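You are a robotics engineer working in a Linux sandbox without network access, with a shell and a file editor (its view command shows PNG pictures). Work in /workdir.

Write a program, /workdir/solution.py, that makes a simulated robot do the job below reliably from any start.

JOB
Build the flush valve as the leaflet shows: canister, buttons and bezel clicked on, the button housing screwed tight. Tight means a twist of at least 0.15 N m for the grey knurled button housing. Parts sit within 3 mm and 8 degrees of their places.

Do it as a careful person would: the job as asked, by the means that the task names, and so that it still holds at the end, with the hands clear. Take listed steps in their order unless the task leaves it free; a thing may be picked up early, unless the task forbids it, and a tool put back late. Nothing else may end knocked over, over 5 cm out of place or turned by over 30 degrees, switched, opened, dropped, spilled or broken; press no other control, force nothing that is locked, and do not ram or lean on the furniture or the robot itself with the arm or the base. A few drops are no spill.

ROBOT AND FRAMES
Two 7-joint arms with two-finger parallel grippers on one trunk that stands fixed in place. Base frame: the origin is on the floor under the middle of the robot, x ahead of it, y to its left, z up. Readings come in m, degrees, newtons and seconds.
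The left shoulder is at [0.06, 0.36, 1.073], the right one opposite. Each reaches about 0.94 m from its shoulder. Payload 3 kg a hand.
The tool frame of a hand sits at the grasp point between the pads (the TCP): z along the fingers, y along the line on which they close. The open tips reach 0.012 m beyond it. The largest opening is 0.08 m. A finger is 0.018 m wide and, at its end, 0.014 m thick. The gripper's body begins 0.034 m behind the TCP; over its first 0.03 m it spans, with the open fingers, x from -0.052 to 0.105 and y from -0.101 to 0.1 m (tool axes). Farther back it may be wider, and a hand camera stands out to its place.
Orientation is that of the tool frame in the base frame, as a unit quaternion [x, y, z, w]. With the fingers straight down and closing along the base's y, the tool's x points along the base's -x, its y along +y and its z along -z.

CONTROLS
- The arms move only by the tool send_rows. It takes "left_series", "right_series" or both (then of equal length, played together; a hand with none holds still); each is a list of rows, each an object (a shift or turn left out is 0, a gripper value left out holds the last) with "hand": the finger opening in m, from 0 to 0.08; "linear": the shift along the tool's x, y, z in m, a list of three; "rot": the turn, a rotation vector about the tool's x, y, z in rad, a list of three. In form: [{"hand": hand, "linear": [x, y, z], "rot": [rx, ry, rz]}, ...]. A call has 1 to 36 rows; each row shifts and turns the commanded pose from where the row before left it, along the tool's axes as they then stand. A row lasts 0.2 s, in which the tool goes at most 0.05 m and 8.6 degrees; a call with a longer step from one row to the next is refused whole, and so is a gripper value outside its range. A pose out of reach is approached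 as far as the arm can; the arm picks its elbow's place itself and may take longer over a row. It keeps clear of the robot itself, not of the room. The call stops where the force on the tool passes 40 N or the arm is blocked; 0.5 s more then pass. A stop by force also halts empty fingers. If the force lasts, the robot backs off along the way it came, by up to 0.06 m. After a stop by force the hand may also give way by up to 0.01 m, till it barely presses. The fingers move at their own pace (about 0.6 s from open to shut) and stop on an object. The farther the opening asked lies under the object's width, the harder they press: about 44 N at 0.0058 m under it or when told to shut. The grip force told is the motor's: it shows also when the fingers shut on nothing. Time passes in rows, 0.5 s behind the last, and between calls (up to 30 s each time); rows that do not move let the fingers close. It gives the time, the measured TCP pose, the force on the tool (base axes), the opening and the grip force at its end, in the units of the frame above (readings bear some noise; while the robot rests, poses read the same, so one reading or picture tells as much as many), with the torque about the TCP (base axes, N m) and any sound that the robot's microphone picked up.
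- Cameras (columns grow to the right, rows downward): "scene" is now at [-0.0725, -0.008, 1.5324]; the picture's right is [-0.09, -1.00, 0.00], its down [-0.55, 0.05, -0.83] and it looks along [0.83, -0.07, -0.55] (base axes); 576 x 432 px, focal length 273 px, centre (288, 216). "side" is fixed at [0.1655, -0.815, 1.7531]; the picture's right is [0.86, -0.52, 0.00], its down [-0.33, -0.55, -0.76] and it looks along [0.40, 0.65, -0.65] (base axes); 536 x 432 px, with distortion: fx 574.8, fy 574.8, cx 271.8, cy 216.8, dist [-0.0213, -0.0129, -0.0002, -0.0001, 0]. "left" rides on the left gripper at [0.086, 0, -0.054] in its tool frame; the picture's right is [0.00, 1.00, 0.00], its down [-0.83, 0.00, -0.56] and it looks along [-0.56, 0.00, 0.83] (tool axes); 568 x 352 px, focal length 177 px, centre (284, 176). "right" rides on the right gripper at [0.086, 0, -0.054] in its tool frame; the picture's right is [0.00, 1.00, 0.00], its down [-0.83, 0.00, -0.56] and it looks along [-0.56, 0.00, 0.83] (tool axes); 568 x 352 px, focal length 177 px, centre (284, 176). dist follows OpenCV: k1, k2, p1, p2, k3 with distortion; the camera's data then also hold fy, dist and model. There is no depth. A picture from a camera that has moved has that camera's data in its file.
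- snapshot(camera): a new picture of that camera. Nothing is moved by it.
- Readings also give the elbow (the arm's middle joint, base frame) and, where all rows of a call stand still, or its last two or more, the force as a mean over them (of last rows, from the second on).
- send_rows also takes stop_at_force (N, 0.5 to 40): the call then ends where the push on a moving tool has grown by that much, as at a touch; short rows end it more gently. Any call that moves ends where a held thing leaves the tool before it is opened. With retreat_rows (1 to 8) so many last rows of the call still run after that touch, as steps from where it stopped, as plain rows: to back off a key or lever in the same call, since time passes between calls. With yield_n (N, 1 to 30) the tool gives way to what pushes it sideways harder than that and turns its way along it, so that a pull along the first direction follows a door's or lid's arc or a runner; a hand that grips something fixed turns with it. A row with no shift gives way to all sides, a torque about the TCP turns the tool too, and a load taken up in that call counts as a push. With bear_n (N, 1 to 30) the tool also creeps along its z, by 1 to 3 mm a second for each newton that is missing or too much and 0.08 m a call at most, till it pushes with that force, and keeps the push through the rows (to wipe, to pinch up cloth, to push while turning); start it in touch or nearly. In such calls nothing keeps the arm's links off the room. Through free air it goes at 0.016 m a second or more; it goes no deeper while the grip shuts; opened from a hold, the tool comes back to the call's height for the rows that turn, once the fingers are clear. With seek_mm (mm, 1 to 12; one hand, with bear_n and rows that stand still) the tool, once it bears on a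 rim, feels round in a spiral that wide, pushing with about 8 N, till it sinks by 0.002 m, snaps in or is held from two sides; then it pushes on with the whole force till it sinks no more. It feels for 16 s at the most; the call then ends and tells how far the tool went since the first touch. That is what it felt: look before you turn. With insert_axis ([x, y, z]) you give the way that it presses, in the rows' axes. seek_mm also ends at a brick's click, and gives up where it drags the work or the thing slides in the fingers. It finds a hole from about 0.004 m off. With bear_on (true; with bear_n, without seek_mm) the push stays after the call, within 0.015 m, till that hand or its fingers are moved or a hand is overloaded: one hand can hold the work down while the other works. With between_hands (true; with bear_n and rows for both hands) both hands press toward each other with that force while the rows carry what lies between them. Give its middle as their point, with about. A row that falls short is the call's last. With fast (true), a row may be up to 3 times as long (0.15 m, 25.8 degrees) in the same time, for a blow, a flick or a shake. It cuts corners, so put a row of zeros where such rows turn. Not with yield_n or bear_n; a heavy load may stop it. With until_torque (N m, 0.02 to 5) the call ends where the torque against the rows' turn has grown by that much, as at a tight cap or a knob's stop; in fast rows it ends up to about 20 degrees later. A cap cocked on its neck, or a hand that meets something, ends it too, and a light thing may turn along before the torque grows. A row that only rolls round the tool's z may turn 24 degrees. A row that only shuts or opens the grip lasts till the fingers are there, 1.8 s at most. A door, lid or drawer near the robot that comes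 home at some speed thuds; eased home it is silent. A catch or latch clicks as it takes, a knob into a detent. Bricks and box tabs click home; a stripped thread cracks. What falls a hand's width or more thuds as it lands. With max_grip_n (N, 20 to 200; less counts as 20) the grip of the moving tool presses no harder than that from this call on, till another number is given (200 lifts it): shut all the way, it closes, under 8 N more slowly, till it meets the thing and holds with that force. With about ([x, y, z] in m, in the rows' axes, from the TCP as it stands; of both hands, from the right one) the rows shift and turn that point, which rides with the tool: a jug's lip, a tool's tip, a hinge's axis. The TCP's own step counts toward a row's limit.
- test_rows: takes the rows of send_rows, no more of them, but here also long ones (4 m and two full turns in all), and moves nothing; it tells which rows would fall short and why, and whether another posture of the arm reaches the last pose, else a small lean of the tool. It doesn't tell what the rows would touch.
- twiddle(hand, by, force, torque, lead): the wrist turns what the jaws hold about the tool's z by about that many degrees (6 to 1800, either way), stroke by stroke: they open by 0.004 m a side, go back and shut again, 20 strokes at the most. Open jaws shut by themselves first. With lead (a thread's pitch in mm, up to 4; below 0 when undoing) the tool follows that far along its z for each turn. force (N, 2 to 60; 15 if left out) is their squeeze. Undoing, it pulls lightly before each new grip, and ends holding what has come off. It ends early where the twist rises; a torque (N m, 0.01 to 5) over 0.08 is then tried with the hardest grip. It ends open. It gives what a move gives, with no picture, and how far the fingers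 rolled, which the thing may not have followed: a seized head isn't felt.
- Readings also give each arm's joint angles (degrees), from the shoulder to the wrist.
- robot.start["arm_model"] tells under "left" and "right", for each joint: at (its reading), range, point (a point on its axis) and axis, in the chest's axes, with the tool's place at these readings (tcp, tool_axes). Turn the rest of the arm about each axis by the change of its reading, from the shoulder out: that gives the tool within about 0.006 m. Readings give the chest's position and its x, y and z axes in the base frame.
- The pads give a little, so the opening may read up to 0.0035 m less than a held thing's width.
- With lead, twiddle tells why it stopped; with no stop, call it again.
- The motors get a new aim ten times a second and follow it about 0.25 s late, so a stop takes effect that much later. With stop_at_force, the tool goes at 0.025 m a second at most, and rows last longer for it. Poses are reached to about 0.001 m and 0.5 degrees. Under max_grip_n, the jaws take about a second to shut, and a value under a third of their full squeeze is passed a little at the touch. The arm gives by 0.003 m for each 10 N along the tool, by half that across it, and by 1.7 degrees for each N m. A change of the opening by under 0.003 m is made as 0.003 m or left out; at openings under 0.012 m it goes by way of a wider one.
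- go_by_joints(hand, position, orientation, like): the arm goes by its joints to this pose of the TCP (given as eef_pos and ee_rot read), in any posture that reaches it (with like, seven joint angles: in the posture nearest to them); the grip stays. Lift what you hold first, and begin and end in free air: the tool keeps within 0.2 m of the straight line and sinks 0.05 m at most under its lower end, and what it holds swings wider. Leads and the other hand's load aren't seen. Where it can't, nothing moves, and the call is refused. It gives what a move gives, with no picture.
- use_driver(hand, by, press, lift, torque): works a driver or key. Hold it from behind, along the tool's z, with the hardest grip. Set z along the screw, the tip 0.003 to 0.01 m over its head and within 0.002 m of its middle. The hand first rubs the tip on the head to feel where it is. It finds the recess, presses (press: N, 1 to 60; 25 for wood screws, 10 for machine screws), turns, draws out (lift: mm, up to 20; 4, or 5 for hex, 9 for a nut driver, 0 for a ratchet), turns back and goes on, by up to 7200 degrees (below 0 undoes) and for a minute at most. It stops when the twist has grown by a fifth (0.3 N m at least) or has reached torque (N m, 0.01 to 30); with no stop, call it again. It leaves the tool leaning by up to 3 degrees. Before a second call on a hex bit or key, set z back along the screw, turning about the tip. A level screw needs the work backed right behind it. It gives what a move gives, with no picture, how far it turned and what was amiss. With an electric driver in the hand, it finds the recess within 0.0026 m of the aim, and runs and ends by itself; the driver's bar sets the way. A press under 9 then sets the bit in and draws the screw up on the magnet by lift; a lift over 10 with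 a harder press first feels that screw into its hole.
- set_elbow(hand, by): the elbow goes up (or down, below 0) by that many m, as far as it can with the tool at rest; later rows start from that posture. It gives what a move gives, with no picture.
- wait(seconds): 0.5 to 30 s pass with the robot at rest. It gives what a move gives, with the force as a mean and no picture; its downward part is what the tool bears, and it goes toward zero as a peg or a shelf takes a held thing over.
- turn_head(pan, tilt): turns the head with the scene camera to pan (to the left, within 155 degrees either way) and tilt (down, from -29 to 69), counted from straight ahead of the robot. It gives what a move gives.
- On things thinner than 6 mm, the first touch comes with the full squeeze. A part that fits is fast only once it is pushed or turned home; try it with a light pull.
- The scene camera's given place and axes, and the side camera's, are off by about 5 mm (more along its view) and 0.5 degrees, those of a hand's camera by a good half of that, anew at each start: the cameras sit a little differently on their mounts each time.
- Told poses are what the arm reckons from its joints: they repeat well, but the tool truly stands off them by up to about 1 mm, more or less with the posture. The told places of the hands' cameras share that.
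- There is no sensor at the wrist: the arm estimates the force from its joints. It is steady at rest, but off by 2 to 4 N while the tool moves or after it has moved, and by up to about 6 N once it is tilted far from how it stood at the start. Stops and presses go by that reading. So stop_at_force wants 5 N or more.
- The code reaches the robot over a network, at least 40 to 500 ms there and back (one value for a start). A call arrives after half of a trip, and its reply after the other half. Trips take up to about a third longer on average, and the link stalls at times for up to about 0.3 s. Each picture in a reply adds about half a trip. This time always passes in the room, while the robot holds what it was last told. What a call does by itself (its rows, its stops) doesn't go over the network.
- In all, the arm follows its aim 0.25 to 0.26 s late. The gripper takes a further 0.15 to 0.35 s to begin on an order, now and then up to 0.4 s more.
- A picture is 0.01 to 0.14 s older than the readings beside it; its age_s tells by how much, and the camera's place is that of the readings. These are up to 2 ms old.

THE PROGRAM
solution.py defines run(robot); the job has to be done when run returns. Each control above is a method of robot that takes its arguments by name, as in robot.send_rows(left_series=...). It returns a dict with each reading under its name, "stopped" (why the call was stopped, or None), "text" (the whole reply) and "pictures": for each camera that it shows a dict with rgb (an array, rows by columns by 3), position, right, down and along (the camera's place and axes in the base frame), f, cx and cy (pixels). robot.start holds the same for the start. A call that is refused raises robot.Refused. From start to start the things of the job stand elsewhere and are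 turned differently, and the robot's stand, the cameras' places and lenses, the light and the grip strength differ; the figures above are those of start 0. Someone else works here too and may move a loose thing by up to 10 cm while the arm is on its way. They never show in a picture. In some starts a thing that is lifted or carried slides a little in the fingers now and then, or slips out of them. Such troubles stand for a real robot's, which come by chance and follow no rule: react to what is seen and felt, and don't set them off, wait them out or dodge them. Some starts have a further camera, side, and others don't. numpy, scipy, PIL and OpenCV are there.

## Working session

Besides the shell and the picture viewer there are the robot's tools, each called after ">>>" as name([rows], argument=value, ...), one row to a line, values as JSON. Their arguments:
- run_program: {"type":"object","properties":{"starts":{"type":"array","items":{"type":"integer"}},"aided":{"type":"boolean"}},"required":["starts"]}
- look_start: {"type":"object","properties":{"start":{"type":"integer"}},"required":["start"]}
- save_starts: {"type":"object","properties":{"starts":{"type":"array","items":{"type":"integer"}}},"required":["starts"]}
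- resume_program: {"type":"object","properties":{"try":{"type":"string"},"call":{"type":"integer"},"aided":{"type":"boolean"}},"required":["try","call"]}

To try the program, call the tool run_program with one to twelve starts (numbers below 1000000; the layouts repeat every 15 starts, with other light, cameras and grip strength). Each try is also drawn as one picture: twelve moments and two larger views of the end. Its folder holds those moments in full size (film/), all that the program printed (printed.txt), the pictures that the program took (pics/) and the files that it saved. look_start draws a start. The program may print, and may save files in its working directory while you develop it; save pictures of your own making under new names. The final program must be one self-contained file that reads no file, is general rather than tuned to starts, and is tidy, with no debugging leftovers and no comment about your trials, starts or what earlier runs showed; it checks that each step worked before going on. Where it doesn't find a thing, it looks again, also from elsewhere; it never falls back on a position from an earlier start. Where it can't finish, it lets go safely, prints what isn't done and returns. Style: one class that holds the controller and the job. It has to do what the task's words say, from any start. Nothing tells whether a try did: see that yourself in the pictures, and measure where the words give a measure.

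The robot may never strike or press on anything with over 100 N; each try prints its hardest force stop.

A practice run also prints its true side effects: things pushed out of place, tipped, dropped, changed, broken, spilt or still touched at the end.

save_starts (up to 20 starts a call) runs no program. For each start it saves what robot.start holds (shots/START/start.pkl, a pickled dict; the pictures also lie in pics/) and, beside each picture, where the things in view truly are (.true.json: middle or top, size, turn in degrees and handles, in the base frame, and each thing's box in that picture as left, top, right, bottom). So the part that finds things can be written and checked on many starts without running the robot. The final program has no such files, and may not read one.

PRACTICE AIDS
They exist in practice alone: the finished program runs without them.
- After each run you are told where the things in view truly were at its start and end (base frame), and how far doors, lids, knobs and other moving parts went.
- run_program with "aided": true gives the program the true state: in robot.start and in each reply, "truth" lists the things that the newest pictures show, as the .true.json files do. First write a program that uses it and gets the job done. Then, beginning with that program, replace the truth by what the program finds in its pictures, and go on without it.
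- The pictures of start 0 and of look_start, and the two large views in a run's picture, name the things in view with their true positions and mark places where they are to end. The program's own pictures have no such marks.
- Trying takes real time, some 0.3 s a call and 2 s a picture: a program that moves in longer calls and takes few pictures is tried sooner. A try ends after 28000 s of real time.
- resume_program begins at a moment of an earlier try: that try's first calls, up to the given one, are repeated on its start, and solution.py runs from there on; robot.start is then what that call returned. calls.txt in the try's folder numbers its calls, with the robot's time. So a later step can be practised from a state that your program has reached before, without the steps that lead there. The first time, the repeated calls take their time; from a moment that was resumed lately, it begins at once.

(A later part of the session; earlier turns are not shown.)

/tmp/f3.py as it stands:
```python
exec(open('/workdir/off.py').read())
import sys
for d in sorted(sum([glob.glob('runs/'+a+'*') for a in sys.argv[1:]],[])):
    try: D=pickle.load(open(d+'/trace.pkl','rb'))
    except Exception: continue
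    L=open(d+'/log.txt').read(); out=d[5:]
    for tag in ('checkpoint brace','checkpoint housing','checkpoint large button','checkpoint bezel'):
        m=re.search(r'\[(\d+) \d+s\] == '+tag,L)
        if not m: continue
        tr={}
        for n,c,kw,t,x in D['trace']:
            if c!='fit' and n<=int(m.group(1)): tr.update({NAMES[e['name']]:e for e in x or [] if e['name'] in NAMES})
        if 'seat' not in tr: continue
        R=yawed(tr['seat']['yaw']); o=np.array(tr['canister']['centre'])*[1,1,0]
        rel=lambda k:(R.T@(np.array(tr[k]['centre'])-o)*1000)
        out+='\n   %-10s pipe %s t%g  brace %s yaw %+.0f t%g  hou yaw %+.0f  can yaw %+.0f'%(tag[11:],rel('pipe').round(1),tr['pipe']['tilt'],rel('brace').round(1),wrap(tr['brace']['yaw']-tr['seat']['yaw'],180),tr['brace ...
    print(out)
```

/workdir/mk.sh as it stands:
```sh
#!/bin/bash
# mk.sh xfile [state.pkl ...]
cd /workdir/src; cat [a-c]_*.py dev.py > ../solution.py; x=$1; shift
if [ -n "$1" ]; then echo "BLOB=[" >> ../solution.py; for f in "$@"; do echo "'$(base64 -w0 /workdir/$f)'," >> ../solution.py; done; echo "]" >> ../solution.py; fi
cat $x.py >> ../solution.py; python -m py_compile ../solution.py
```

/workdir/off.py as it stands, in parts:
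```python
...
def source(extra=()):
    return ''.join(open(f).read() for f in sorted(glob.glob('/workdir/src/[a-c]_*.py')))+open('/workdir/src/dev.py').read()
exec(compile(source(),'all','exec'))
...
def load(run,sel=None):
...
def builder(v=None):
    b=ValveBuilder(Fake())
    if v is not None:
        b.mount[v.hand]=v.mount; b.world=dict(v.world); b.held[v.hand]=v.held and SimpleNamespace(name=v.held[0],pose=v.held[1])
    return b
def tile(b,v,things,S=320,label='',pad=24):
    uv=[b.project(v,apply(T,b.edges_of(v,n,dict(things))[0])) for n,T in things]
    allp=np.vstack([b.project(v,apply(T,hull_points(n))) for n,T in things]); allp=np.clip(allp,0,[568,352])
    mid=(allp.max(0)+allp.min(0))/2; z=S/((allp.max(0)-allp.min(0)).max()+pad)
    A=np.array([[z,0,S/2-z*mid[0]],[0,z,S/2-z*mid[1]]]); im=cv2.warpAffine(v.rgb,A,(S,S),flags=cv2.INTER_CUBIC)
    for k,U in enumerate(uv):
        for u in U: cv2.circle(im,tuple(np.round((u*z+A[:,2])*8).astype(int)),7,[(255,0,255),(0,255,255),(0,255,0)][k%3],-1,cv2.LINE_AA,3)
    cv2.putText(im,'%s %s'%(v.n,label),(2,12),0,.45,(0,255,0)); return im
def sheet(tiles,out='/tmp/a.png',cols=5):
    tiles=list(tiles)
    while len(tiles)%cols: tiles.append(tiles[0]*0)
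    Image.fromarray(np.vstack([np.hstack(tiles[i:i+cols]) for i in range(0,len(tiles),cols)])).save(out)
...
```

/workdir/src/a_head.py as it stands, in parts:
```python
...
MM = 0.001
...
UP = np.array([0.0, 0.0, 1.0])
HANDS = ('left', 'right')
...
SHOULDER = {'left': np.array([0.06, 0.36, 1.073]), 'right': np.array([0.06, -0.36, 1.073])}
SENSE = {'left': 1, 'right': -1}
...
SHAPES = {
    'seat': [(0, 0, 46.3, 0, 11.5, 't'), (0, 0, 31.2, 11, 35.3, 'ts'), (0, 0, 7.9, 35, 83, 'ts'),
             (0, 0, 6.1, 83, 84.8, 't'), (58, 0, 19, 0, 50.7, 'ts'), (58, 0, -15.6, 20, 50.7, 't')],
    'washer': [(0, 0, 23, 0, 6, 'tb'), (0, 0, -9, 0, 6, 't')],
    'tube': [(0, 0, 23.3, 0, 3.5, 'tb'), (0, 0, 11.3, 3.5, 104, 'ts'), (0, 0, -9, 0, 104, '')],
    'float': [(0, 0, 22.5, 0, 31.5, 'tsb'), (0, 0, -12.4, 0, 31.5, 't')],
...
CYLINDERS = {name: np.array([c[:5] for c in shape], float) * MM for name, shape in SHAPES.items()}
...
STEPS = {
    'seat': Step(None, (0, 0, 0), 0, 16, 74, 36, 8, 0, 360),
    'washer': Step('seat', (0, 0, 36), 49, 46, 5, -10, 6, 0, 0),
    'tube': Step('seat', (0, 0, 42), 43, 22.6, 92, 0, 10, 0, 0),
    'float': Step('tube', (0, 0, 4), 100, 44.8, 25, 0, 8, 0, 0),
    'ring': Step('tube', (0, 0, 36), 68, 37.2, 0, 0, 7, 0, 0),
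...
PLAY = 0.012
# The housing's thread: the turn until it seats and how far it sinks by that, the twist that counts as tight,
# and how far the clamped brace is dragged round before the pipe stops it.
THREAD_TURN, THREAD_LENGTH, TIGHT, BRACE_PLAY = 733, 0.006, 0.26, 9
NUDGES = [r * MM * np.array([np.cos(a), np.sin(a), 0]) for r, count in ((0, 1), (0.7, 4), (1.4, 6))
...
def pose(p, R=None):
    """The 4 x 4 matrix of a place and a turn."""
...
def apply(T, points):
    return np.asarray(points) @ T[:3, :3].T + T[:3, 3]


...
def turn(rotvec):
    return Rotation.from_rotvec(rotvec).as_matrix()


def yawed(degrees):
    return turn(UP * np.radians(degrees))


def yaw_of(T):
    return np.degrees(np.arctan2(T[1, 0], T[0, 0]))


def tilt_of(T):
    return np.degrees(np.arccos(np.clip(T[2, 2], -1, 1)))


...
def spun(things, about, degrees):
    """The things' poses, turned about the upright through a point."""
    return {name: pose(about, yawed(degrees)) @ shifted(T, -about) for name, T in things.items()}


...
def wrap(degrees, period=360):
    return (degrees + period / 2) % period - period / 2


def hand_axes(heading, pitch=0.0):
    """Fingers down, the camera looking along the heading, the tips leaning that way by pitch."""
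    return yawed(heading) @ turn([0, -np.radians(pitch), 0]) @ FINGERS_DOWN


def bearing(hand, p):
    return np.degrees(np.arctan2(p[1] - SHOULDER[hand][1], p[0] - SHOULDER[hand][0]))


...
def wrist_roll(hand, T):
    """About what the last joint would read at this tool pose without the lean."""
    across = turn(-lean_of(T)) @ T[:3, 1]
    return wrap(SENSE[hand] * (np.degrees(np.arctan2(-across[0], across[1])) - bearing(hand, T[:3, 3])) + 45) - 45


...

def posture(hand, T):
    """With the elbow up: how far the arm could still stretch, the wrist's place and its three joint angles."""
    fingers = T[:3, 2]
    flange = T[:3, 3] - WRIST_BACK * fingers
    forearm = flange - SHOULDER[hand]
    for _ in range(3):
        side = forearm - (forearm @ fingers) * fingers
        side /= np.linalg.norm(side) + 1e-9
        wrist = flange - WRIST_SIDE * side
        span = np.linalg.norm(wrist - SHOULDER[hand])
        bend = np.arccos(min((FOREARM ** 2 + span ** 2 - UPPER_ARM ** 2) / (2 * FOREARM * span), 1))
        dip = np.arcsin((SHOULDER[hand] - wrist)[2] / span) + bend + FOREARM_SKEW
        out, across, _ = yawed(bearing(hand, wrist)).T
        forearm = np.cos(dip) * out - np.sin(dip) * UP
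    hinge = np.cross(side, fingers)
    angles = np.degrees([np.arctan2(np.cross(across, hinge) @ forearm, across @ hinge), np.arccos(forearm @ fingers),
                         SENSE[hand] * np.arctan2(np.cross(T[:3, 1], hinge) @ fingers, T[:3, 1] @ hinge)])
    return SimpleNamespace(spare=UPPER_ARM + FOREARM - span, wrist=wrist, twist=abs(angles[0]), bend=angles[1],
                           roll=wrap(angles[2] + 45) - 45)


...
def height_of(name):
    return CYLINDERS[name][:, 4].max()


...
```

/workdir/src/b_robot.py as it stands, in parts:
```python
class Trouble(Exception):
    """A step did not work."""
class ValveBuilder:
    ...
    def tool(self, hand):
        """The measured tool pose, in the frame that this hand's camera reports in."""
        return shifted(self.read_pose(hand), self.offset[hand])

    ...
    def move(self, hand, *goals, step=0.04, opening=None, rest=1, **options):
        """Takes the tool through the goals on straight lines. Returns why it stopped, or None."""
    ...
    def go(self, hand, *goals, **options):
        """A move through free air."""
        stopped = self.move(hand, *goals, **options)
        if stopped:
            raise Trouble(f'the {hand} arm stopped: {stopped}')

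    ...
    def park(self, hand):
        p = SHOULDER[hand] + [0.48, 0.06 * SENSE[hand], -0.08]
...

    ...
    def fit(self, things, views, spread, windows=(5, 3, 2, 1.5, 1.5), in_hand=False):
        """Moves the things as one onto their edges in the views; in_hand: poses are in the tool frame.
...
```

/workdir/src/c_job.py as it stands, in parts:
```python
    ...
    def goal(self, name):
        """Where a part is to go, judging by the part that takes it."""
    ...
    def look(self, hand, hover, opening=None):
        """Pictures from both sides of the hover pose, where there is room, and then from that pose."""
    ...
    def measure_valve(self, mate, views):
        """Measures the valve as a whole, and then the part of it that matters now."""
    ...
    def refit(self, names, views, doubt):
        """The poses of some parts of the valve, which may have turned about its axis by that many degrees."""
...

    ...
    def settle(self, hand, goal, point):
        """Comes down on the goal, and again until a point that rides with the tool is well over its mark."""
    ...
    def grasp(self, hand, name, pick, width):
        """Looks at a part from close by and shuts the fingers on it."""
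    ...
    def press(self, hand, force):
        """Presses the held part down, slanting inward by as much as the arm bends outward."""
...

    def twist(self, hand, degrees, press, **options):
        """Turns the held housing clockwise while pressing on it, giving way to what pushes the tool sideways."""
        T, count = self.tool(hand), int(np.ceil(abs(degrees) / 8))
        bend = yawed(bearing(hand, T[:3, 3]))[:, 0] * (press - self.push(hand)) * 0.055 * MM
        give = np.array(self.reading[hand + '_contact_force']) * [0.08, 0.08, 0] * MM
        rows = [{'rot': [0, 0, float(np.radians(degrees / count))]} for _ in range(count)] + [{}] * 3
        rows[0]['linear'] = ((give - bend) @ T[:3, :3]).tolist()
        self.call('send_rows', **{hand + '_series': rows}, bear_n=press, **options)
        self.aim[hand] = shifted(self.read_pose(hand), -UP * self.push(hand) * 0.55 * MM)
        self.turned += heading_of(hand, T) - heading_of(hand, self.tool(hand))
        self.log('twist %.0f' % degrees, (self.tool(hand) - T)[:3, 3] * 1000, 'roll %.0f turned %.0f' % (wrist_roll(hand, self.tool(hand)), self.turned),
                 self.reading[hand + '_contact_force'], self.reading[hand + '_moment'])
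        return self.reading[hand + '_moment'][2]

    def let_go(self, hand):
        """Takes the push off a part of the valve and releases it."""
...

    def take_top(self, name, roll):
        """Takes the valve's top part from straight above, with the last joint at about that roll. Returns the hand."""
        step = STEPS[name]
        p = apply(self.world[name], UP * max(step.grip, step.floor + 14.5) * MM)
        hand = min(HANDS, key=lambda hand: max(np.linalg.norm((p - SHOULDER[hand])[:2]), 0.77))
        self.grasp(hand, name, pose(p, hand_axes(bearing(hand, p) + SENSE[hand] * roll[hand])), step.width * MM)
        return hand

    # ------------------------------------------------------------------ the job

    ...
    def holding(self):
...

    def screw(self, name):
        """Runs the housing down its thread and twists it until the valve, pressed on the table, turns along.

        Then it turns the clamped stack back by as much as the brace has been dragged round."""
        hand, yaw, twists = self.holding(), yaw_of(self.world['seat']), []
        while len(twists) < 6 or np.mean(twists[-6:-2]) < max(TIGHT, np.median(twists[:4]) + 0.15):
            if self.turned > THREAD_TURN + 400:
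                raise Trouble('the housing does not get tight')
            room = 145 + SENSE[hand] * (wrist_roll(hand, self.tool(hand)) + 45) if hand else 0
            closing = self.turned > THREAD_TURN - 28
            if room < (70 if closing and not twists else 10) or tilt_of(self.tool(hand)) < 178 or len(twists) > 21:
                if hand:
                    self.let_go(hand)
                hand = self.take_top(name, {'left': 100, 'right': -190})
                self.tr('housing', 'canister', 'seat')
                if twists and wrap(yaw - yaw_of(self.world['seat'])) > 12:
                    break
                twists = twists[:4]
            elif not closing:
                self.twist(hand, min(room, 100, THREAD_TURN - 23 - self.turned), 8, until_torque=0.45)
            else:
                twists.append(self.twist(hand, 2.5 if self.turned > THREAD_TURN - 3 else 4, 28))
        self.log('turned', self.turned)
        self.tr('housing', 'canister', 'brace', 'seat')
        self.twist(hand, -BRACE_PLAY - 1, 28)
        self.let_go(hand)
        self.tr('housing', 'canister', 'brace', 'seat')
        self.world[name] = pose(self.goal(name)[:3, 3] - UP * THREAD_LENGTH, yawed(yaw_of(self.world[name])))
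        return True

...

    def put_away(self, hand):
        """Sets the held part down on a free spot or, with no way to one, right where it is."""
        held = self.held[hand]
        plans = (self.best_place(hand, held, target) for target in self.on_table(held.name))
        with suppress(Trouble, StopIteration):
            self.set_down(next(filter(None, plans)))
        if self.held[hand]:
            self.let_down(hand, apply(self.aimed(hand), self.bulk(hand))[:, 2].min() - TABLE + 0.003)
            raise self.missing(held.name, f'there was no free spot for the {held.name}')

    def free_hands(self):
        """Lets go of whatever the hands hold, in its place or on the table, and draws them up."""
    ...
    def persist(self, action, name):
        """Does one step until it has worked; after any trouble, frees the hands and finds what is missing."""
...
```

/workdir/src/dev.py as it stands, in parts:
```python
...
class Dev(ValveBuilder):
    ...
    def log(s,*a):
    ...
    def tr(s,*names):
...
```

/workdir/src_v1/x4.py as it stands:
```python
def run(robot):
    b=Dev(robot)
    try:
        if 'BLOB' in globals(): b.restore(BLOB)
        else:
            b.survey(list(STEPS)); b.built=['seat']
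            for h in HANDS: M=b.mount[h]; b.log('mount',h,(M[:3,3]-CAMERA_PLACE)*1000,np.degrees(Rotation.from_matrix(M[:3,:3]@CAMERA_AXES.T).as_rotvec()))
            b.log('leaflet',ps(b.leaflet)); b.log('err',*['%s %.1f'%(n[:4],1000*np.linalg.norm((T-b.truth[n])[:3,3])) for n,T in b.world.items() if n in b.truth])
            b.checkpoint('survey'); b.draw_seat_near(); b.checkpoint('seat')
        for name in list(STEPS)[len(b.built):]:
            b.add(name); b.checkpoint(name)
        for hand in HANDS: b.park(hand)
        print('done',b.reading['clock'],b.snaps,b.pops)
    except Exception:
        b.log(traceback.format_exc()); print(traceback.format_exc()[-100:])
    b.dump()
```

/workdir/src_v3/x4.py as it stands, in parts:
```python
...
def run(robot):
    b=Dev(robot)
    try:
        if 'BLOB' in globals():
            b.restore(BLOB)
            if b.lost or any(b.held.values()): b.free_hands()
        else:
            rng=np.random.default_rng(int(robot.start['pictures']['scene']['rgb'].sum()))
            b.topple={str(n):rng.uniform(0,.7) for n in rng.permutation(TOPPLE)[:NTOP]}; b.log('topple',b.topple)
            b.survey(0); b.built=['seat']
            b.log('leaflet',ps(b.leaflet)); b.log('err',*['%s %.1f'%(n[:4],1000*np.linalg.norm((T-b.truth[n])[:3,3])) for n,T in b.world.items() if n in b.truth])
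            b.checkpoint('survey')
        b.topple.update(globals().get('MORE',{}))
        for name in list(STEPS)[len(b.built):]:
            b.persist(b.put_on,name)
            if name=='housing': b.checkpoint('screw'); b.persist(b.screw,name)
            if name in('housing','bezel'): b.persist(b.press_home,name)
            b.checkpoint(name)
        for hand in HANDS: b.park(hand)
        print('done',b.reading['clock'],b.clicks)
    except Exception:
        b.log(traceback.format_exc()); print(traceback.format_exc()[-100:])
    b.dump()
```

```bash
cd /workdir && cp -r src src_v4 && python - <<'EOF'
import re
p='src/c_job.py'; s=open(p).read()
a=s.index("    def screw(self, name):"); b=s.index("    def put_away(self, hand):")
new='''    def tighten(self, name):
        """Runs the housing down its thread and twists it until the pipe stops the brace, which is dragged along."""
        hand, yaw, twists = self.holding(), yaw_of(self.world['seat']), []
        while len(twists) < 3 or np.mean(twists[-2:]) < min(np.median(twists[:4]), 0.12) + TIGHT:
            if self.turned > THREAD_TURN + 400:
                raise Trouble('the housing does not get tight')
            room = 145 + SENSE[hand] * (wrist_roll(hand, self.tool(hand)) + 45) if hand else 0
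            closing = self.turned > THREAD_TURN - 28
            if room < (70 if closing and not twists else 10) or tilt_of(self.tool(hand)) < 178 or len(twists) > 23:
                if hand:
                    self.let_go(hand)
                hand = self.take_top(name)
                self.tr('housing', 'canister', 'seat')
                if twists and wrap(yaw - yaw_of(self.world['seat'])) > 12:
                    break
                twists = twists[:4]
            elif not closing:
                self.twist(hand, min(room, 100, THREAD_TURN - 23 - self.turned), 8, until_torque=0.45)
            else:
                twists.append(self.twist(hand, 2.5 if self.turned > THREAD_TURN - 3 else 4, 28))
        self.log('turned', self.turned)
        return hand

    def screw(self, name):
        """Screws the housing tight, eases the clamped stack back, and tells whether the brace is in line again.

        Under a light press and in small steps the stack turns on the seat, and the thread holds."""
        hand = self.tighten(name)
        self.yaws('tight')
        for degrees in [0] + [BRACE_PLAY / 6] * 6:
            self.twist(hand, -degrees, (12, 9, 15)[self.attempt % 3])
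        self.let_go(hand)
        self.world[name] = pose(self.goal(name)[:3, 3] - UP * THREAD_LENGTH, yawed(yaw_of(self.world[name])))
        seat = self.world['seat']
        views = self.look(hand, self.upright(hand, apply(seat, [0.05, 0, 0.2]), yaw_of(seat) + 180))
        self.measure_valve(name, views)
        for part in ('seat', 'brace'):
            self.world.update(self.refit([part], views, 12))
        self.world['pipe'] = self.goal('pipe')
        self.yaws('back, seen B-S %.1f' % wrap(yaw_of(self.world['brace']) - yaw_of(self.world['seat']), 180))
        return abs(wrap(yaw_of(self.world['brace']) - yaw_of(self.world['seat']), 180)) < 3.5

    def poke(self, name):
        """Presses a part of the valve down with the fingertips, which stand to either side of the buttons on the bezel."""
        def over(rise):
            top = apply(self.world[name], UP * (height_of(name) + 0.012 + rise))
            return self.upright(hand, top, yaw_of(self.world.get('housing', np.eye(4))), 180)

        hand = self.nearest_hand(self.world[name][:3, 3])
        self.park(HANDS[hand == 'left'])
        self.measure_valve(STEPS[name].mate, self.look(hand, over(0.03), 0.032 * (name == 'bezel')))
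        self.settle(hand, over(0.01), np.zeros(3))
        self.move(hand, over(-0.004), step=0.002, stop_at_force=6)
        self.press(hand, 28 + 3 * self.attempt)
        self.go(hand, over(0.03), step=0.01)

    def press_home(self, name):
        """Lets go of the part put on last, and presses it again if a click has been heard to come undone."""
        def fast():
            return self.snaps - self.pops >= sum(STEPS[part].click > 0 for part in self.built)

        if hand := self.holding():
            self.let_go(hand)
            self.world[name] = self.goal(name)
        if not fast():
            self.log('===== poke', name)
            self.poke(name)
        return fast()

'''
s=s[:a]+new+s[b:]
a=s.index("    def take_top(self, name, roll):"); b=s.index("    # ------------------------------------------------------------------ the job")
new='''    def take_top(self, name):
        """Takes the valve's top part from above, the wrist wound up for a clockwise turn. Returns the hand."""
        step = STEPS[name]
        p = apply(self.world[name], UP * (step.floor + 14.5) * MM)
        hand = self.nearest_hand(p)
        heading = bearing(hand, p) + {'left': 100, 'right': 190}[hand]
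        self.grasp(hand, name, pose(p, hand_axes(heading)), step.width * MM)
        return hand

'''
s=s[:a]+new+s[b:]
s=s.replace('''        rows = [{'rot': [0, 0, float(np.radians(degrees / count))]} for _ in range(count)] + [{}] * 3
''','''        rows = [{'rot': [0, 0, float(np.radians(degrees / count))]} for _ in range(count)] + [{}] * 3
''').replace("T, count = self.tool(hand), int(np.ceil(abs(degrees) / 8))","T, count = self.tool(hand), int(abs(degrees) / 8) + 1")
s=s.replace("self.upright(hand,","upright(hand,").replace("self.nearest_hand(","nearest_hand(")
open(p,'w').write(s)

p='src/a_head.py'; s=open(p).read()
s=s.replace('''def posture(hand, T):''','''def upright(hand, p, heading, symmetry=360):
    """The tool pose at p with the fingers down, as near to that heading as the last joint permits."""
    roll = wrap(wrist_roll(hand, pose(p, hand_axes(heading))) + 45, symmetry) - 45
    return pose(p, hand_axes(bearing(hand, p) + SENSE[hand] * np.clip(roll, -190, 100)))


def nearest_hand(p):
    """The left hand if it reaches p with ease, else the nearer one."""
    return min(HANDS, key=lambda hand: max(np.linalg.norm((p - SHOULDER[hand])[:2]), 0.77))


def posture(hand, T):''')
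s=s.replace('''# The housing's thread: the turn until it seats and how far it sinks by that, the twist that counts as tight,
# and how far the clamped brace is dragged round before the pipe stops it.
THREAD_TURN, THREAD_LENGTH, TIGHT, BRACE_PLAY = 733, 0.006, 0.26, 9''','''# The housing's thread: the turn until it seats and how far it sinks by that, the rise of the twist that counts
# as tight, and how far the clamped brace is dragged round before the pipe stops it.
THREAD_TURN, THREAD_LENGTH, TIGHT, BRACE_PLAY = 733, 0.006, 0.4, 9.5''')
open(p,'w').write(s)

p='src/dev.py'; s=open(p).read()
s+='''    def yaws(s,tag):
        t=s.truth
        if all(n in t for n in('seat','canister','brace','housing')):
            S,C,B,H=(yaw_of(t[n]) for n in('seat','canister','brace','housing')); s.log('note yaws',tag,'| true S %.0f H-C %.0f B-S %.0f'%(S,wrap(H-C),wrap(B-S,180)))
        else: s.log('note yaws',tag)
'''
open(p,'w').write(s)

p='src/x4.py'; s=open(p).read()
s=s.replace("if name in('housing','bezel'): b.persist(b.press_home,name)","if name=='housing' or STEPS[name].click: b.persist(b.press_home,name)").replace("b.clicks","b.snaps,b.pops")
s=s.replace("        b.topple.update(","        if b.built[-1]=='housing' and b.holding(): b.persist(b.screw,'housing'); b.persist(b.press_home,'housing')\n        b.topple.update(")
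s=s.replace("if b.lost or any(b.held.values()): b.free_hands()","if b.lost: b.free_hands()")
open(p,'w').write(s)
EOF
grep -n "take_top\|TIGHT" src/*.py; cat src/x4.py; ls runs/022_start148/*.pkl; python - <<'EOF'
import pickle
S=pickle.load(open('/workdir/runs/022_start148/state_261.pkl','rb')); print(S['built'],{h:x and x.name for h,x in S['held'].items()},S.keys(),S.get('clicks'),S['turned'])
EOF
```

```text
src/a_head.py:94:THREAD_TURN, THREAD_LENGTH, TIGHT, BRACE_PLAY = 733, 0.006, 0.4, 9.5
src/c_job.py:333:    def take_top(self, name):
src/c_job.py:420:        while len(twists) < 3 or np.mean(twists[-2:]) < min(np.median(twists[:4]), 0.12) + TIGHT:
src/c_job.py:428:                hand = self.take_top(name)
TOPPLE=['tube','tube','canister','pipe','green rod','blue rod','small button','large button','float','bezel','housing']; NTOP=0
def run(robot):
    b=Dev(robot)
    try:
        if 'BLOB' in globals():
            b.restore(BLOB)
            if b.lost: b.free_hands()
        else:
            rng=np.random.default_rng(int(robot.start['pictures']['scene']['rgb'].sum()))
            b.topple={str(n):rng.uniform(0,.7) for n in rng.permutation(TOPPLE)[:NTOP]}; b.log('topple',b.topple)
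            b.survey(0); b.built=['seat']
            b.log('leaflet',ps(b.leaflet)); b.log('err',*['%s %.1f'%(n[:4],1000*np.linalg.norm((T-b.truth[n])[:3,3])) for n,T in b.world.items() if n in b.truth])
            b.checkpoint('survey')
        if b.built[-1]=='housing' and b.holding(): b.persist(b.screw,'housing'); b.persist(b.press_home,'housing')
        b.topple.update(globals().get('MORE',{}))
        for name in list(STEPS)[len(b.built):]:
            b.persist(b.put_on,name)
            if name=='housing': b.checkpoint('screw'); b.persist(b.screw,name)
            if name=='housing' or STEPS[name].click: b.persist(b.press_home,name)
            b.checkpoint(name)
        for hand in HANDS: b.park(hand)
        print('done',b.reading['clock'],b.snaps,b.pops)
    except Exception:
        b.log(traceback.format_exc()); print(traceback.format_exc()[-100:])
    b.dump()
runs/022_start148/state_116.pkl
runs/022_start148/state_140.pkl
runs/022_start148/state_167.pkl
runs/022_start148/state_195.pkl
runs/022_start148/state_202.pkl
runs/022_start148/state_238.pkl
runs/022_start148/state_261.pkl
runs/022_start148/state_327.pkl
runs/022_start148/state_352.pkl
runs/022_start148/state_377.pkl
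runs/022_start148/state_404.pkl
runs/022_start148/state_430.pkl
runs/022_start148/state_44.pkl
runs/022_start148/state_454.pkl
runs/022_start148/state_67.pkl
runs/022_start148/state_92.pkl
runs/022_start148/trace.pkl
['seat', 'washer', 'tube', 'float', 'ring', 'canister', 'pipe', 'brace', 'housing'] {'left': 'housing', 'right': None} dict_keys(['aim', 'offset', 'mount', 'held', 'world', 'leaflet', 'built', 'truth', 'clicks', 'ncall', 'lost', 'home', 'turned', 'topple']) 1 0.0
```

```bash
cd /workdir && sed -i "s/if 'BLOB' in globals():/if 'BLOB' in globals() and robot.start['clock']>5:/" src/x4.py && ./mk.sh x4 runs/022_start148/state_261.pkl
```

```text
(no output)
```

>>> resume_program(try="runs/022_start148", call=261, aided=true)

```text
start 148: the program ran to its end; ended at 910 s after 237 calls; force stops 0; side effects: none; picture: runs/029_start148/film.png
truly, at the start (base frame, m): valve seat middle [0.722, 0.007, 0.782], turned -61.0 degrees; red seal washer middle [0.783, -0.207, 0.761], turned -62.0 degrees; black piston tube middle [0.807, 0.218, 0.792], turned -91.0 degrees; yellow float middle [0.74, 0.163, 0.756], turned -81.0 degrees; steel weight ring middle [0.594, 0.104, 0.745], turned -124.0 degrees; white overflow pipe middle [0.848, -0.331, 0.81], turned -62.0 degrees; orange pipe brace middle [0.71, 0.298, 0.745], turned -94.0 degrees; blue push rod middle [0.808, -0.256, 0.763], turned -62.0 degrees; green push rod middle [0.827, -0.292, 0.763], turned -62.0 degrees; blue valve canister middle [0.815, 0.297, 0.796], turned -106.0 degrees; grey knurled button housing middle [0.64, 0.238, 0.76], turned -94.0 degrees; large flush button middle [0.692, -0.134, 0.749], turned -72.0 degrees; small flush button middle [0.781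, -0.131, 0.749], turned -83.0 degrees; chrome button bezel middle [0.635, -0.267, 0.756], turned -117.0 degrees; valve parts board middle [0.815, -0.269, 0.755], turned -62.0 degrees
truly, at the end (base frame, m): valve seat middle [0.721, 0.01, 0.782], turned -63.0 degrees; white overflow pipe middle [0.739, -0.029, 0.825], turned 57.0 degrees; orange pipe brace middle [0.726, -0.004, 0.866], turned -69.0 degrees; blue push rod middle [0.71, 0.031, 0.91], turned -88.0 degrees; green push rod middle [0.723, 0.012, 0.91], turned -42.0 degrees; blue valve canister middle [0.715, 0.023, 0.832], turned -138.0 degrees; grey knurled button housing middle [0.715, 0.023, 0.891], turned -54.0 degrees; large flush button middle [0.71, 0.031, 0.925], turned -146.0 degrees; small flush button middle [0.723, 0.012, 0.925], turned 140.0 degrees; chrome button bezel middle [0.715, 0.023, 0.912], turned -55.0 degrees; valve parts board middle [0.815, -0.269, 0.755], turned -62.0 degrees
done 909.8 5 1
```

```bash
cd /workdir; grep -v "fit \[" runs/029_start148/log.txt | grep -v settle | cut -c1-200 | head -90; python /tmp/f3.py 029
```

```text
[262 496s]   >>  {'heard': 'pop'}
[262 496s] twist 100 [ 0.6 -0.3 -0.7] roll -95 turned 100 [-0.1, 0.9, 7.1] [0.16, 0.16, -0.04]
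[263 500s] twist 95 [-0.4 -0.3 -0.6] roll -190 turned 195 [0.8, -0.6, 7.4] [-0.06, -0.01, 0.0]
[265 502s]   >>  {'heard': 'snap'}
[278 526s] grip 47.300000000000004 41.1 [0.8, -0.6, -0.4]
[278 526s] truth housing [717.  22. 876.] yaw 133.0 tilt 0.0; canister [717.  22. 776.] yaw -134.0 tilt 0.0; seat [716.   22.2 740. ] yaw -62.0 tilt 0.0;
[279 530s] twist 100 [ 0.1 -0.4 -0.8] roll -1 turned 295 [-0.2, -1.2, 7.7] [0.21, -0.07, 0.05]
[280 534s] twist 100 [-0.4  0.  -0.6] roll -100 turned 395 [-2.0, -0.4, 8.4] [0.31, 0.07, 0.16]
[281 537s] twist 90 [ 0.   0.2 -0.6] roll -190 turned 485 [-2.9, 1.7, 7.9] [0.06, -0.17, 0.0]
[295 561s] grip 47.300000000000004 41.4 [-0.5, -0.4, -0.9]
[295 561s] truth housing [717.  22. 873.] yaw -156.0 tilt 0.0; canister [717.  22. 776.] yaw -134.0 tilt 0.0; seat [716.   22.2 740. ] yaw -62.0 tilt 0.0;
[296 565s] twist 100 [-0.1  0.  -0.5] roll -1 turned 585 [0.9, 2.5, 8.3] [-0.13, 0.09, -0.02]
[297 569s] twist 100 [-0.1  0.1 -0.4] roll -101 turned 684 [1.4, -0.5, 8.6] [0.16, 0.35, 0.08]
[298 571s] twist 26 [ 0.2  0.  -0.2] roll -126 turned 710 [0.0, 0.0, 6.4] [0.16, -0.04, 0.01]
[311 593s] grip 47.300000000000004 41.1 [-0.5, 0.6, -0.3]
[311 593s] truth housing [717.  21. 871.] yaw -22.0 tilt 0.0; canister [717.  21. 776.] yaw -134.0 tilt 0.0; seat [716.   22.2 740. ] yaw -62.0 tilt 0.0;
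[312 594s] twist 4 [ 0.   0.  -0.2] roll 96 turned 713 [-3.8, 1.9, 26.4] [0.28, 0.25, 0.09]
[313 596s] twist 4 [ 0.1  0.  -0.1] roll 92 turned 718 [-5.0, 3.4, 27.5] [0.13, 0.15, 0.13]
[314 597s] twist 4 [ 0.1 -0.1 -0.2] roll 88 turned 722 [-5.7, 3.8, 29.0] [0.15, 0.23, -0.02]
[315 599s] twist 4 [ 0.   0.2 -0.1] roll 84 turned 725 [-0.8, 0.7, 28.6] [0.25, 0.22, 0.11]
[316 600s] twist 4 [ 0.   0.1 -0.2] roll 80 turned 729 [-1.9, 1.1, 26.9] [0.24, 0.11, 0.0]
[317 602s] twist 4 [ 0.1  0.  -0.2] roll 76 turned 733 [-1.1, 1.8, 26.9] [0.11, 0.12, 0.17]
[318 603s] twist 2 [ 0.  -0.4 -0.2] roll 74 turned 736 [-0.8, 1.4, 28.7] [0.21, 0.15, 0.12]
[319 604s] twist 2 [ 0.   0.1 -0.4] roll 71 turned 738 [-2.3, 0.8, 28.7] [0.35, -0.03, 0.12]
[320 606s] twist 2 [-0.2  0.  -0.8] roll 69 turned 741 [-1.8, 0.9, 28.8] [0.34, 0.22, 0.2]
[321 607s] twist 2 [-0.1  0.1 -0.4] roll 66 turned 743 [0.2, -0.3, 27.2] [0.21, -0.01, 0.19]
[322 609s] twist 2 [ 0.2  0.2 -0.3] roll 64 turned 745 [0.3, 0.4, 28.8] [0.27, 0.11, 0.27]
[323 610s] twist 2 [ 0.   0.1 -0.1] roll 62 turned 748 [-0.2, 0.5, 27.7] [0.3, 0.32, 0.56]
[324 612s] twist 2 [ 0.  -0.1  0. ] roll 59 turned 750 [-1.4, 0.8, 28.0] [0.23, 0.2, 0.66]
[324 612s] turned 750.0848813466492
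[324 612s] note yaws tight | true S -63 H-C 84 B-S -11
[325 613s] twist 0 [-0.5 -0.3  0.1] roll 59 turned 751 [1.1, -2.0, 12.3] [0.15, -0.04, 0.31]
[326 615s] twist -2 [-0.1  0.1  0.1] roll 60 turned 750 [1.5, -1.1, 12.2] [0.14, -0.04, 0.06]
[327 616s] twist -2 [0.1 0.3 0. ] roll 61 turned 748 [1.7, -1.1, 11.3] [0.2, -0.04, -0.03]
[328 618s] twist -2 [ 0.   0.2 -0.1] roll 63 turned 746 [-0.1, -0.4, 12.4] [0.16, -0.09, -0.15]
[329 619s] twist -2 [0. 0. 0.] roll 64 turned 745 [-0.1, -0.4, 11.4] [0.11, -0.2, -0.18]
[330 621s] twist -2 [-0.1  0.3 -0.2] roll 66 turned 743 [1.2, -1.0, 12.6] [0.22, -0.13, -0.12]
[331 622s] twist -2 [0.  0.1 0. ] roll 68 turned 742 [1.0, -0.2, 12.3] [0.13, -0.12, -0.07]
[340 639s] note yaws back, seen B-S -4.5 | true S -62 H-C 84 B-S -4
[351 659s] grip 47.300000000000004 41.5 [1.8, 0.9, -0.7]
[351 659s] truth housing [716.  23. 871.] yaw -51.0 tilt 0.0; canister [716.  23. 776.] yaw -135.0 tilt 0.0; seat [716.   23.2 740. ] yaw -62.0 tilt 0.0;
[352 661s] twist 2 [-0.5 -1.3 -0.2] roll 99 turned 744 [-5.5, 2.4, 26.7] [0.11, 0.04, 0.18]
[353 662s] twist 2 [ 0.1  0.  -0.6] roll 96 turned 747 [-6.2, 2.2, 27.9] [0.19, 0.17, 0.2]
[354 664s] twist 2 [ 0.   0.2 -1.2] roll 94 turned 749 [-3.5, 0.9, 28.9] [0.14, 0.03, 0.26]
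[355 665s] twist 2 [ 0.  -0.1 -0.4] roll 92 turned 751 [-4.5, 1.5, 29.3] [0.2, 0.09, 0.23]
[356 666s] twist 2 [-0.1  0.2 -0.1] roll 89 turned 754 [-2.8, -2.3, 28.0] [0.35, 0.03, 0.37]
[357 668s] twist 2 [-0.1 -0.3 -0.2] roll 87 turned 756 [-1.0, 0.2, 29.1] [0.23, 0.5, 0.63]
[358 670s] twist 2 [-0.5 -0.3  0. ] roll 85 turned 758 [-1.2, -1.9, 27.4] [0.45, 0.21, 0.7]
[358 670s] turned 758.3427319804434
[358 670s] note yaws tight | true S -66 H-C 83 B-S -11
[359 671s] twist 0 [0.  0.1 0.1] roll 84 turned 759 [0.0, -2.0, 9.2] [0.27, -0.15, 0.44]
[360 672s] twist -2 [-0.4  0.2  0.1] roll 85 turned 758 [1.4, -1.2, 8.2] [0.13, 0.01, 0.08]
[361 674s] twist -2 [ 0.5  0.1 -0.1] roll 87 turned 756 [0.4, -0.5, 10.6] [0.28, 0.02, -0.06]
[362 675s] twist -2 [0.3 0.3 0.1] roll 88 turned 755 [1.8, -1.6, 8.6] [0.17, -0.06, -0.08]
[363 677s] twist -2 [0.  0.3 0. ] roll 89 turned 753 [-0.2, -0.4, 9.8] [0.18, -0.26, -0.12]
[364 678s] twist -2 [0.1 0.2 0.1] roll 91 turned 752 [-0.6, 2.3, 8.8] [0.1, -0.16, 0.04]
[365 680s] twist -2 [-0.2  0.1  0. ] roll 93 turned 750 [0.7, 1.8, 10.1] [0.21, 0.12, 0.04]
[375 697s] note yaws back, seen B-S 0.5 | true S -63 H-C 84 B-S -6
[375 697s] ===== green rod right pitch 5 5 rolls 0 2 drop 2 
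[386 719s] grip 8.8 41.2 [-0.7, -0.4, 0.6]
[396 736s] entry False [ 0.25 -0.37  9.07] 0.20 [-1.3, 0.8, 0.8] 8.8
[397 738s] down  [ 0.35 -0.37  2.07] 0.20 [-1.2, 0.5, 0.8] 8.8
[400 741s] truth green rod [723.  11. 895.] yaw -41.0 tilt 0.0;
[400 741s] == checkpoint green rod
[400 741s] ===== blue rod right pitch 0 0 rolls 0 38 drop 1 
[412 760s] grip 11.700000000000001 40.7 [0.3, 0.6, 0.8]
[421 776s] entry False [-0.29 -0.17  9.34] 0.08 [-1.9, 0.6, 1.7] 11.700000000000001
[422 778s] down  [-0.09 -0.23  0.34] 0.07 [-1.5, 1.5, 1.3] 11.700000000000001
[425 781s] truth blue rod [709.  30. 895.] yaw -88.0 tilt 0.0;
[425 781s] == checkpoint blue rod
[425 781s] ===== small button right pitch 0 0 rolls -80 67 drop 0 
[435 797s] grip 15.9 41.1 [-0.2, 0.7, 0.7]
[445 816s] entry False [0.29 0.17 2.4 ] 0.25 [-1.9, 0.8, 1.9] 15.9
[446 818s] down  [-0.8  -0.32 -3.2 ] 0.52 [-1.4, 0.9, 2.8] 15.9
[447 820s]   >> stopped in row 8 (right hand): the force on the tool changed by as muc {'heard': 'snap'}
[447 820s] click 14 [-0.5, -0.4, 3.1]
[449 823s] == checkpoint small button
[449 823s] ===== large button right pitch 0 0 rolls -20 66 drop 0 
[459 839s] grip 22.1 41.0 [-0.6, 0.3, 1.8]
[468 856s] entry False [-0.01 -0.06  1.74] 0.23 [-2.6, 1.4, 0.3] 22.1
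[469 857s] down  [0.65 0.25 0.54] 0.18 [-3.5, 1.0, 5.9] 22.1
[470 859s]   >> stopped in row 7 (right hand): the force on the tool changed by as muc {'heard': 'snap'}
[470 859s] click 14 [-2.1, 0.5, 0.8]
[472 862s] == checkpoint large button
[472 862s] ===== bezel right pitch 0 0 rolls 40 -2 drop 0 
[483 880s] grip 54.300000000000004 41.4 [0.1, 1.9, 0.9]
[493 897s] entry False [ 0.07 -0.52 30.93] 0.42 [-0.7, 0.4, 1.2] 54.300000000000004
[494 900s] down  [ 0.56 -0.    0.03] 0.16 [-0.5, -0.3, 6.4] 54.300000000000004
[495 903s]   >> stopped in row 8 (right hand): the force on the tool changed by as muc {'heard': 'snap'}
[495 903s] click 18 [1.1, 0.1, 0.3]
029_start148
   large button pipe [ 57.2  -2.2 825. ] t2  brace [ 29.1  -2.5 866. ] yaw -6 t0  hou yaw +9  can yaw -75
   bezel      pipe [ 57.2  -2.2 825. ] t2  brace [ 29.1  -2.5 866. ] yaw -6 t0  hou yaw +9  can yaw -75
```

```bash
cd /workdir && grep "fit \[" runs/029_start148/log.txt | awk -F'[][ ]' '$2==340||$2==375' | cut -c1-200; cat > /tmp/b2.py <<'EOF'
exec(open('/workdir/off.py').read())
V,tr=load('029_start148',lambda i,n:333<n<341 or 367<n<376)
tiles=[]
for n,v in V.items():
    b=builder(v); t=v.truth
    b.world.update({k:t[k] for k in('seat','brace','pipe','canister','housing')})
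    tiles.append(tile(b,v,[(k,t[k]) for k in('seat','brace','pipe')],420))
sheet(tiles,cols=3)
EOF
python /tmp/b2.py
```

```text
[340 639s]     fit ['seat', 'washer', 'tube', 'float', 'ring', 'canister', 'pipe', 'brace', 'housing']  3 d [-0.6 -0.2  0.6] r [-0.   0.   1.1] share 0.45
[340 639s]     fit ['housing']  3 d [-0.14  0.21  0.66] r [ 0.  -0.   0.3] share 0.63
[340 639s]     fit ['housing']  3 d [-0.14  0.26  0.71] r [ 0.   -0.    1.99] share 0.69
[340 639s]     fit ['housing']  3 d [-0.15  0.28  0.74] r [ 0.   -0.    1.04] share 0.72
[340 639s]     fit ['housing']  3 d [-0.17  0.31  0.73] r [ 0.   -0.   -1.59] share 0.72
[340 639s]     fit ['housing']  3 d [-0.17  0.33  0.63] r [ 0.   -0.   -1.35] share 0.62
[340 639s]     fit ['seat']  3 d [-0.91  0.02  0.07] r [0.   0.   1.12] share 0.34
[340 639s]     fit ['seat']  3 d [-0.91  0.16  0.05] r [0.   0.   0.97] share 0.37
[340 639s]     fit ['seat']  3 d [-0.91  0.16  0.13] r [ 0.   -0.    0.74] share 0.55
[340 639s]     fit ['seat']  3 d [-0.77  0.07  0.06] r [0.   0.   0.23] share 0.35
[340 639s]     fit ['seat']  3 d [-0.66  0.01  0.06] r [-0.    0.    0.31] share 0.33
[340 639s]     fit ['brace']  3 d [-0.08  0.1  -0.01] r [-0.    0.   -0.23] share 0.20
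[340 639s]     fit ['brace']  3 d [0.27 0.33 0.  ] r [-0.    0.    1.72] share 0.48
[340 639s]     fit ['brace']  3 d [-0.    0.02 -0.02] r [0.   0.   0.03] share 0.19
[340 639s]     fit ['brace']  3 d [-0.05  0.1  -0.01] r [-0.   -0.    0.05] share 0.28
[340 639s]     fit ['brace']  3 d [ 0.11 -0.08 -0.  ] r [-0.    0.    0.15] share 0.22
[375 697s]     fit ['seat', 'washer', 'tube', 'float', 'ring', 'canister', 'pipe', 'brace', 'housing']  3 d [-0.85 -0.21  0.72] r [0.   0.   0.37] share 0.45
[375 697s]     fit ['housing']  3 d [0.03 0.24 0.61] r [-0.   -0.    0.17] share 0.71
[375 697s]     fit ['housing']  3 d [-0.01  0.22  0.61] r [ 0.   -0.    1.54] share 0.73
[375 697s]     fit ['housing']  3 d [-0.06  0.2   0.6 ] r [-0.  -0.   1.5] share 0.77
[375 697s]     fit ['housing']  3 d [-0.12  0.17  0.53] r [-0.   -0.    0.17] share 0.78
[375 697s]     fit ['housing']  3 d [-0.12  0.1   0.61] r [-0. -0. -2.] share 0.77
[375 697s]     fit ['seat']  3 d [-0.93 -0.03  0.1 ] r [ 0.   -0.    1.08] share 0.50
[375 697s]     fit ['seat']  3 d [-0.97  0.07  0.11] r [-0.   -0.    0.67] share 0.54
[375 697s]     fit ['seat']  3 d [-0.81 -0.26  0.01] r [0.   0.   0.68] share 0.53
[375 697s]     fit ['seat']  3 d [-0.87 -0.09  0.07] r [0.   0.   0.89] share 0.43
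[375 697s]     fit ['seat']  3 d [-0.9  -0.03  0.05] r [0.   0.   0.48] share 0.46
[375 697s]     fit ['brace']  3 d [0.01 0.11 0.02] r [-0.    0.    0.16] share 0.18
[375 697s]     fit ['brace']  3 d [ 0.08  0.06 -0.02] r [0.   0.   0.42] share 0.23
[375 697s]     fit ['brace']  3 d [-0.07 -0.03 -0.02] r [-0.   -0.   -0.35] share 0.32
[375 697s]     fit ['brace']  3 d [-0.05  0.01  0.04] r [-0.    0.   -0.17] share 0.32
[375 697s]     fit ['brace']  3 d [-0.02  0.11  0.02] r [-0.   -0.    0.24] share 0.29
```

View /tmp/a.png

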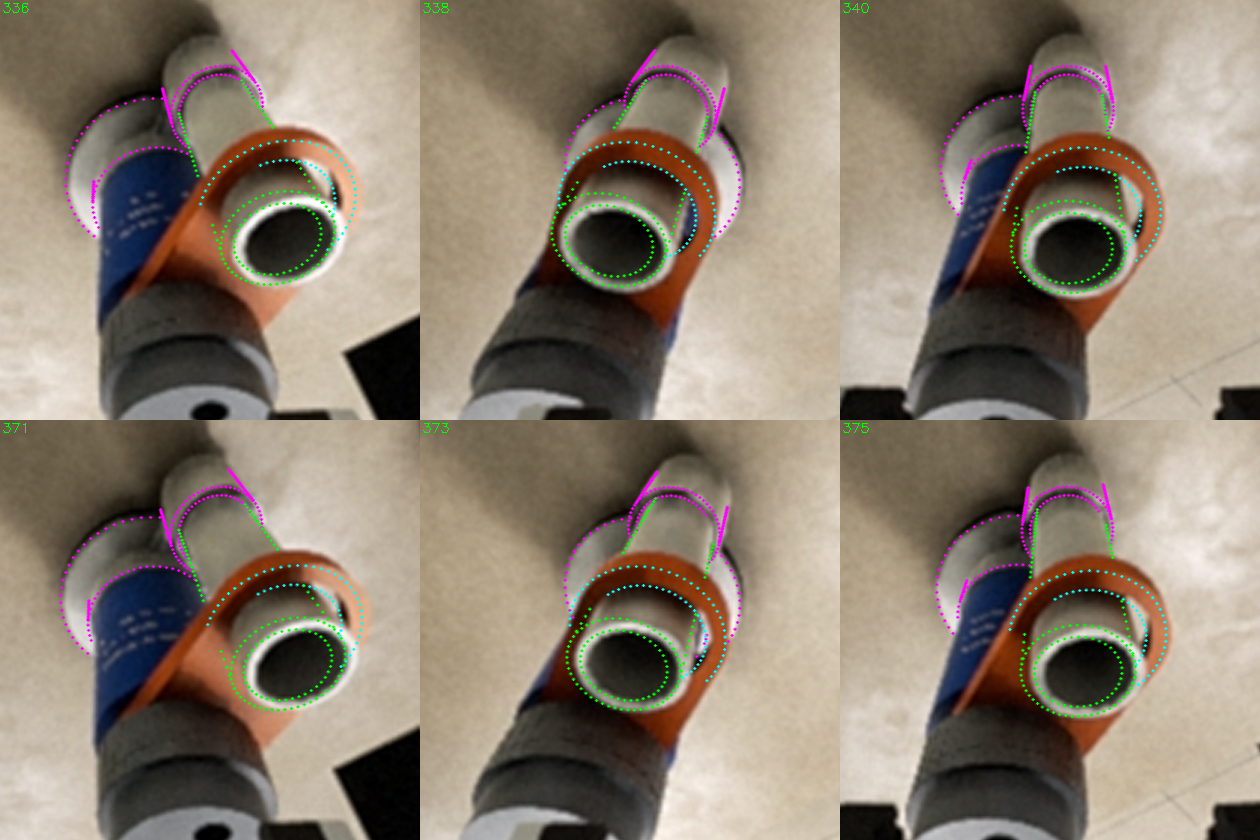

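```bash
cd /workdir && cat > /tmp/b3.py <<'EOF'
exec(open('/workdir/off.py').read())
V,tr=load('029_start148',lambda i,n:333<n<341 or 367<n<376)
F={n:kw for n,c,kw,_,_ in tr[::-1] if c=='fit' and n in(340,375) and 'seat' in kw['things'] and 'housing' in kw['things']}
base=list(SHAPES['brace'])
variants={'t':base,'tb':[(*c[:5],'tb' if c[5] and c[2]>0 else c[5]) for c in base],'tb all':[(*c[:5],'tb' if c[5] else '') for c in base],
 'lines':[(x,0,22.6,0,10,'tb') for x in np.linspace(-29,29,15)]+base[-2:]}
for label,sh in variants.items():
    SHAPES['brace']=sh; CYLINDERS['brace']=np.array([c[:5] for c in sh],float)*MM
    for n,kw in F.items():
        views=[V[k] for k in kw['views']]; v=views[-1]; b=builder(v); b.mount=kw['mount']; b.world={**kw['world'],**kw['out'][0]}; t=v.truth
        ax=b.world['seat'][:3,3]; y0=yaw_of(b.world['brace']); o=[]
        for by in range(-12,13,3):
            P=spun({'brace':b.world['brace']},ax,by+wrap(yaw_of(t['seat'])-y0,180))
            f,s=b.fit(P,views,(1,1,.5,0,0,3),windows=(3,2,1.5,1.5)); T=f['brace']
            far=max([apply(T,[x,0,0]) for x in(-.029,.029)],key=lambda p:np.linalg.norm((p-ax)[:2]))-ax
            o.append('%d:%.1f/%.1f %.2f'%(by,wrap(yaw_of(T)-yaw_of(t['seat']),180),wrap(np.degrees(np.arctan2(far[1],far[0]))-yaw_of(t['seat'])),s))
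        print(label,n,'true',wrap(yaw_of(t['brace'])-yaw_of(t['seat']),180).round(),' | '.join(o))
EOF
python /tmp/b3.py
```

```text
t 375 true -6.0 -12:-11.9/-12.2 0.26 | -9:-8.7/-9.1 0.21 | -6:-5.8/-6.1 0.65 | -3:-3.1/-3.4 0.35 | 0:0.1/-0.2 0.38 | 3:3.1/2.8 0.31 | 6:5.9/5.6 0.27 | 9:9.1/8.8 0.24 | 12:11.9/11.6 0.23
t 340 true -4.0 -12:-11.6/-12.2 0.25 | -9:-9.2/-9.7 0.22 | -6:-4.4/-5.4 0.61 | -3:-4.3/-4.5 0.64 | 0:0.1/-0.4 0.21 | 3:3.2/2.6 0.25 | 6:5.9/5.4 0.27 | 9:8.8/8.3 0.22 | 12:12.1/11.5 0.22
tb 375 true -6.0 -12:-12.3/-12.2 0.25 | -9:-8.9/-8.9 0.24 | -6:-6.3/-6.2 0.66 | -3:-3.6/-3.5 0.32 | 0:-0.3/-0.3 0.33 | 3:2.7/2.7 0.33 | 6:5.6/5.6 0.26 | 9:8.7/8.7 0.22 | 12:11.8/11.7 0.24
tb 340 true -4.0 -12:-11.6/-12.3 0.26 | -9:-9.0/-9.6 0.23 | -6:-4.8/-5.4 0.62 | -3:-3.9/-4.4 0.62 | 0:0.1/-0.5 0.23 | 3:3.1/2.5 0.26 | 6:6.0/5.4 0.27 | 9:9.0/8.4 0.24 | 12:12.1/11.5 0.22
tb all 375 true -6.0 -12:-12.3/-12.2 0.27 | -9:-9.1/-9.0 0.28 | -6:-6.3/-6.2 0.67 | -3:-3.6/-3.5 0.33 | 0:-0.3/-0.3 0.33 | 3:2.7/2.7 0.33 | 6:5.6/5.6 0.27 | 9:8.9/8.8 0.24 | 12:11.9/11.7 0.24
tb all 340 true -4.0 -12:-11.9/-12.5 0.27 | -9:-9.0/-9.6 0.24 | -6:-4.8/-5.5 0.61 | -3:-3.9/-4.3 0.59 | 0:0.0/-0.6 0.23 | 3:3.2/2.6 0.25 | 6:6.0/5.4 0.28 | 9:9.0/8.3 0.26 | 12:12.1/11.5 0.28
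lines 375 true -6.0 -12:-12.2/-12.3 0.25 | -9:-9.3/-9.0 0.31 | -6:-6.5/-6.2 0.63 | -3:-2.9/-3.6 0.35 | 0:0.2/-0.3 0.31 | 3:3.2/2.7 0.30 | 6:5.9/5.7 0.26 | 9:9.1/8.6 0.24 | 12:12.2/11.7 0.26
lines 340 true -4.0 -12:-11.8/-12.3 0.28 | -9:-9.4/-9.6 0.24 | -6:-4.9/-5.5 0.53 | -3:-3.8/-4.4 0.61 | 0:0.5/-0.5 0.25 | 3:3.3/2.5 0.27 | 6:5.5/5.3 0.28 | 9:8.8/8.4 0.25 | 12:12.0/11.5 0.26
```

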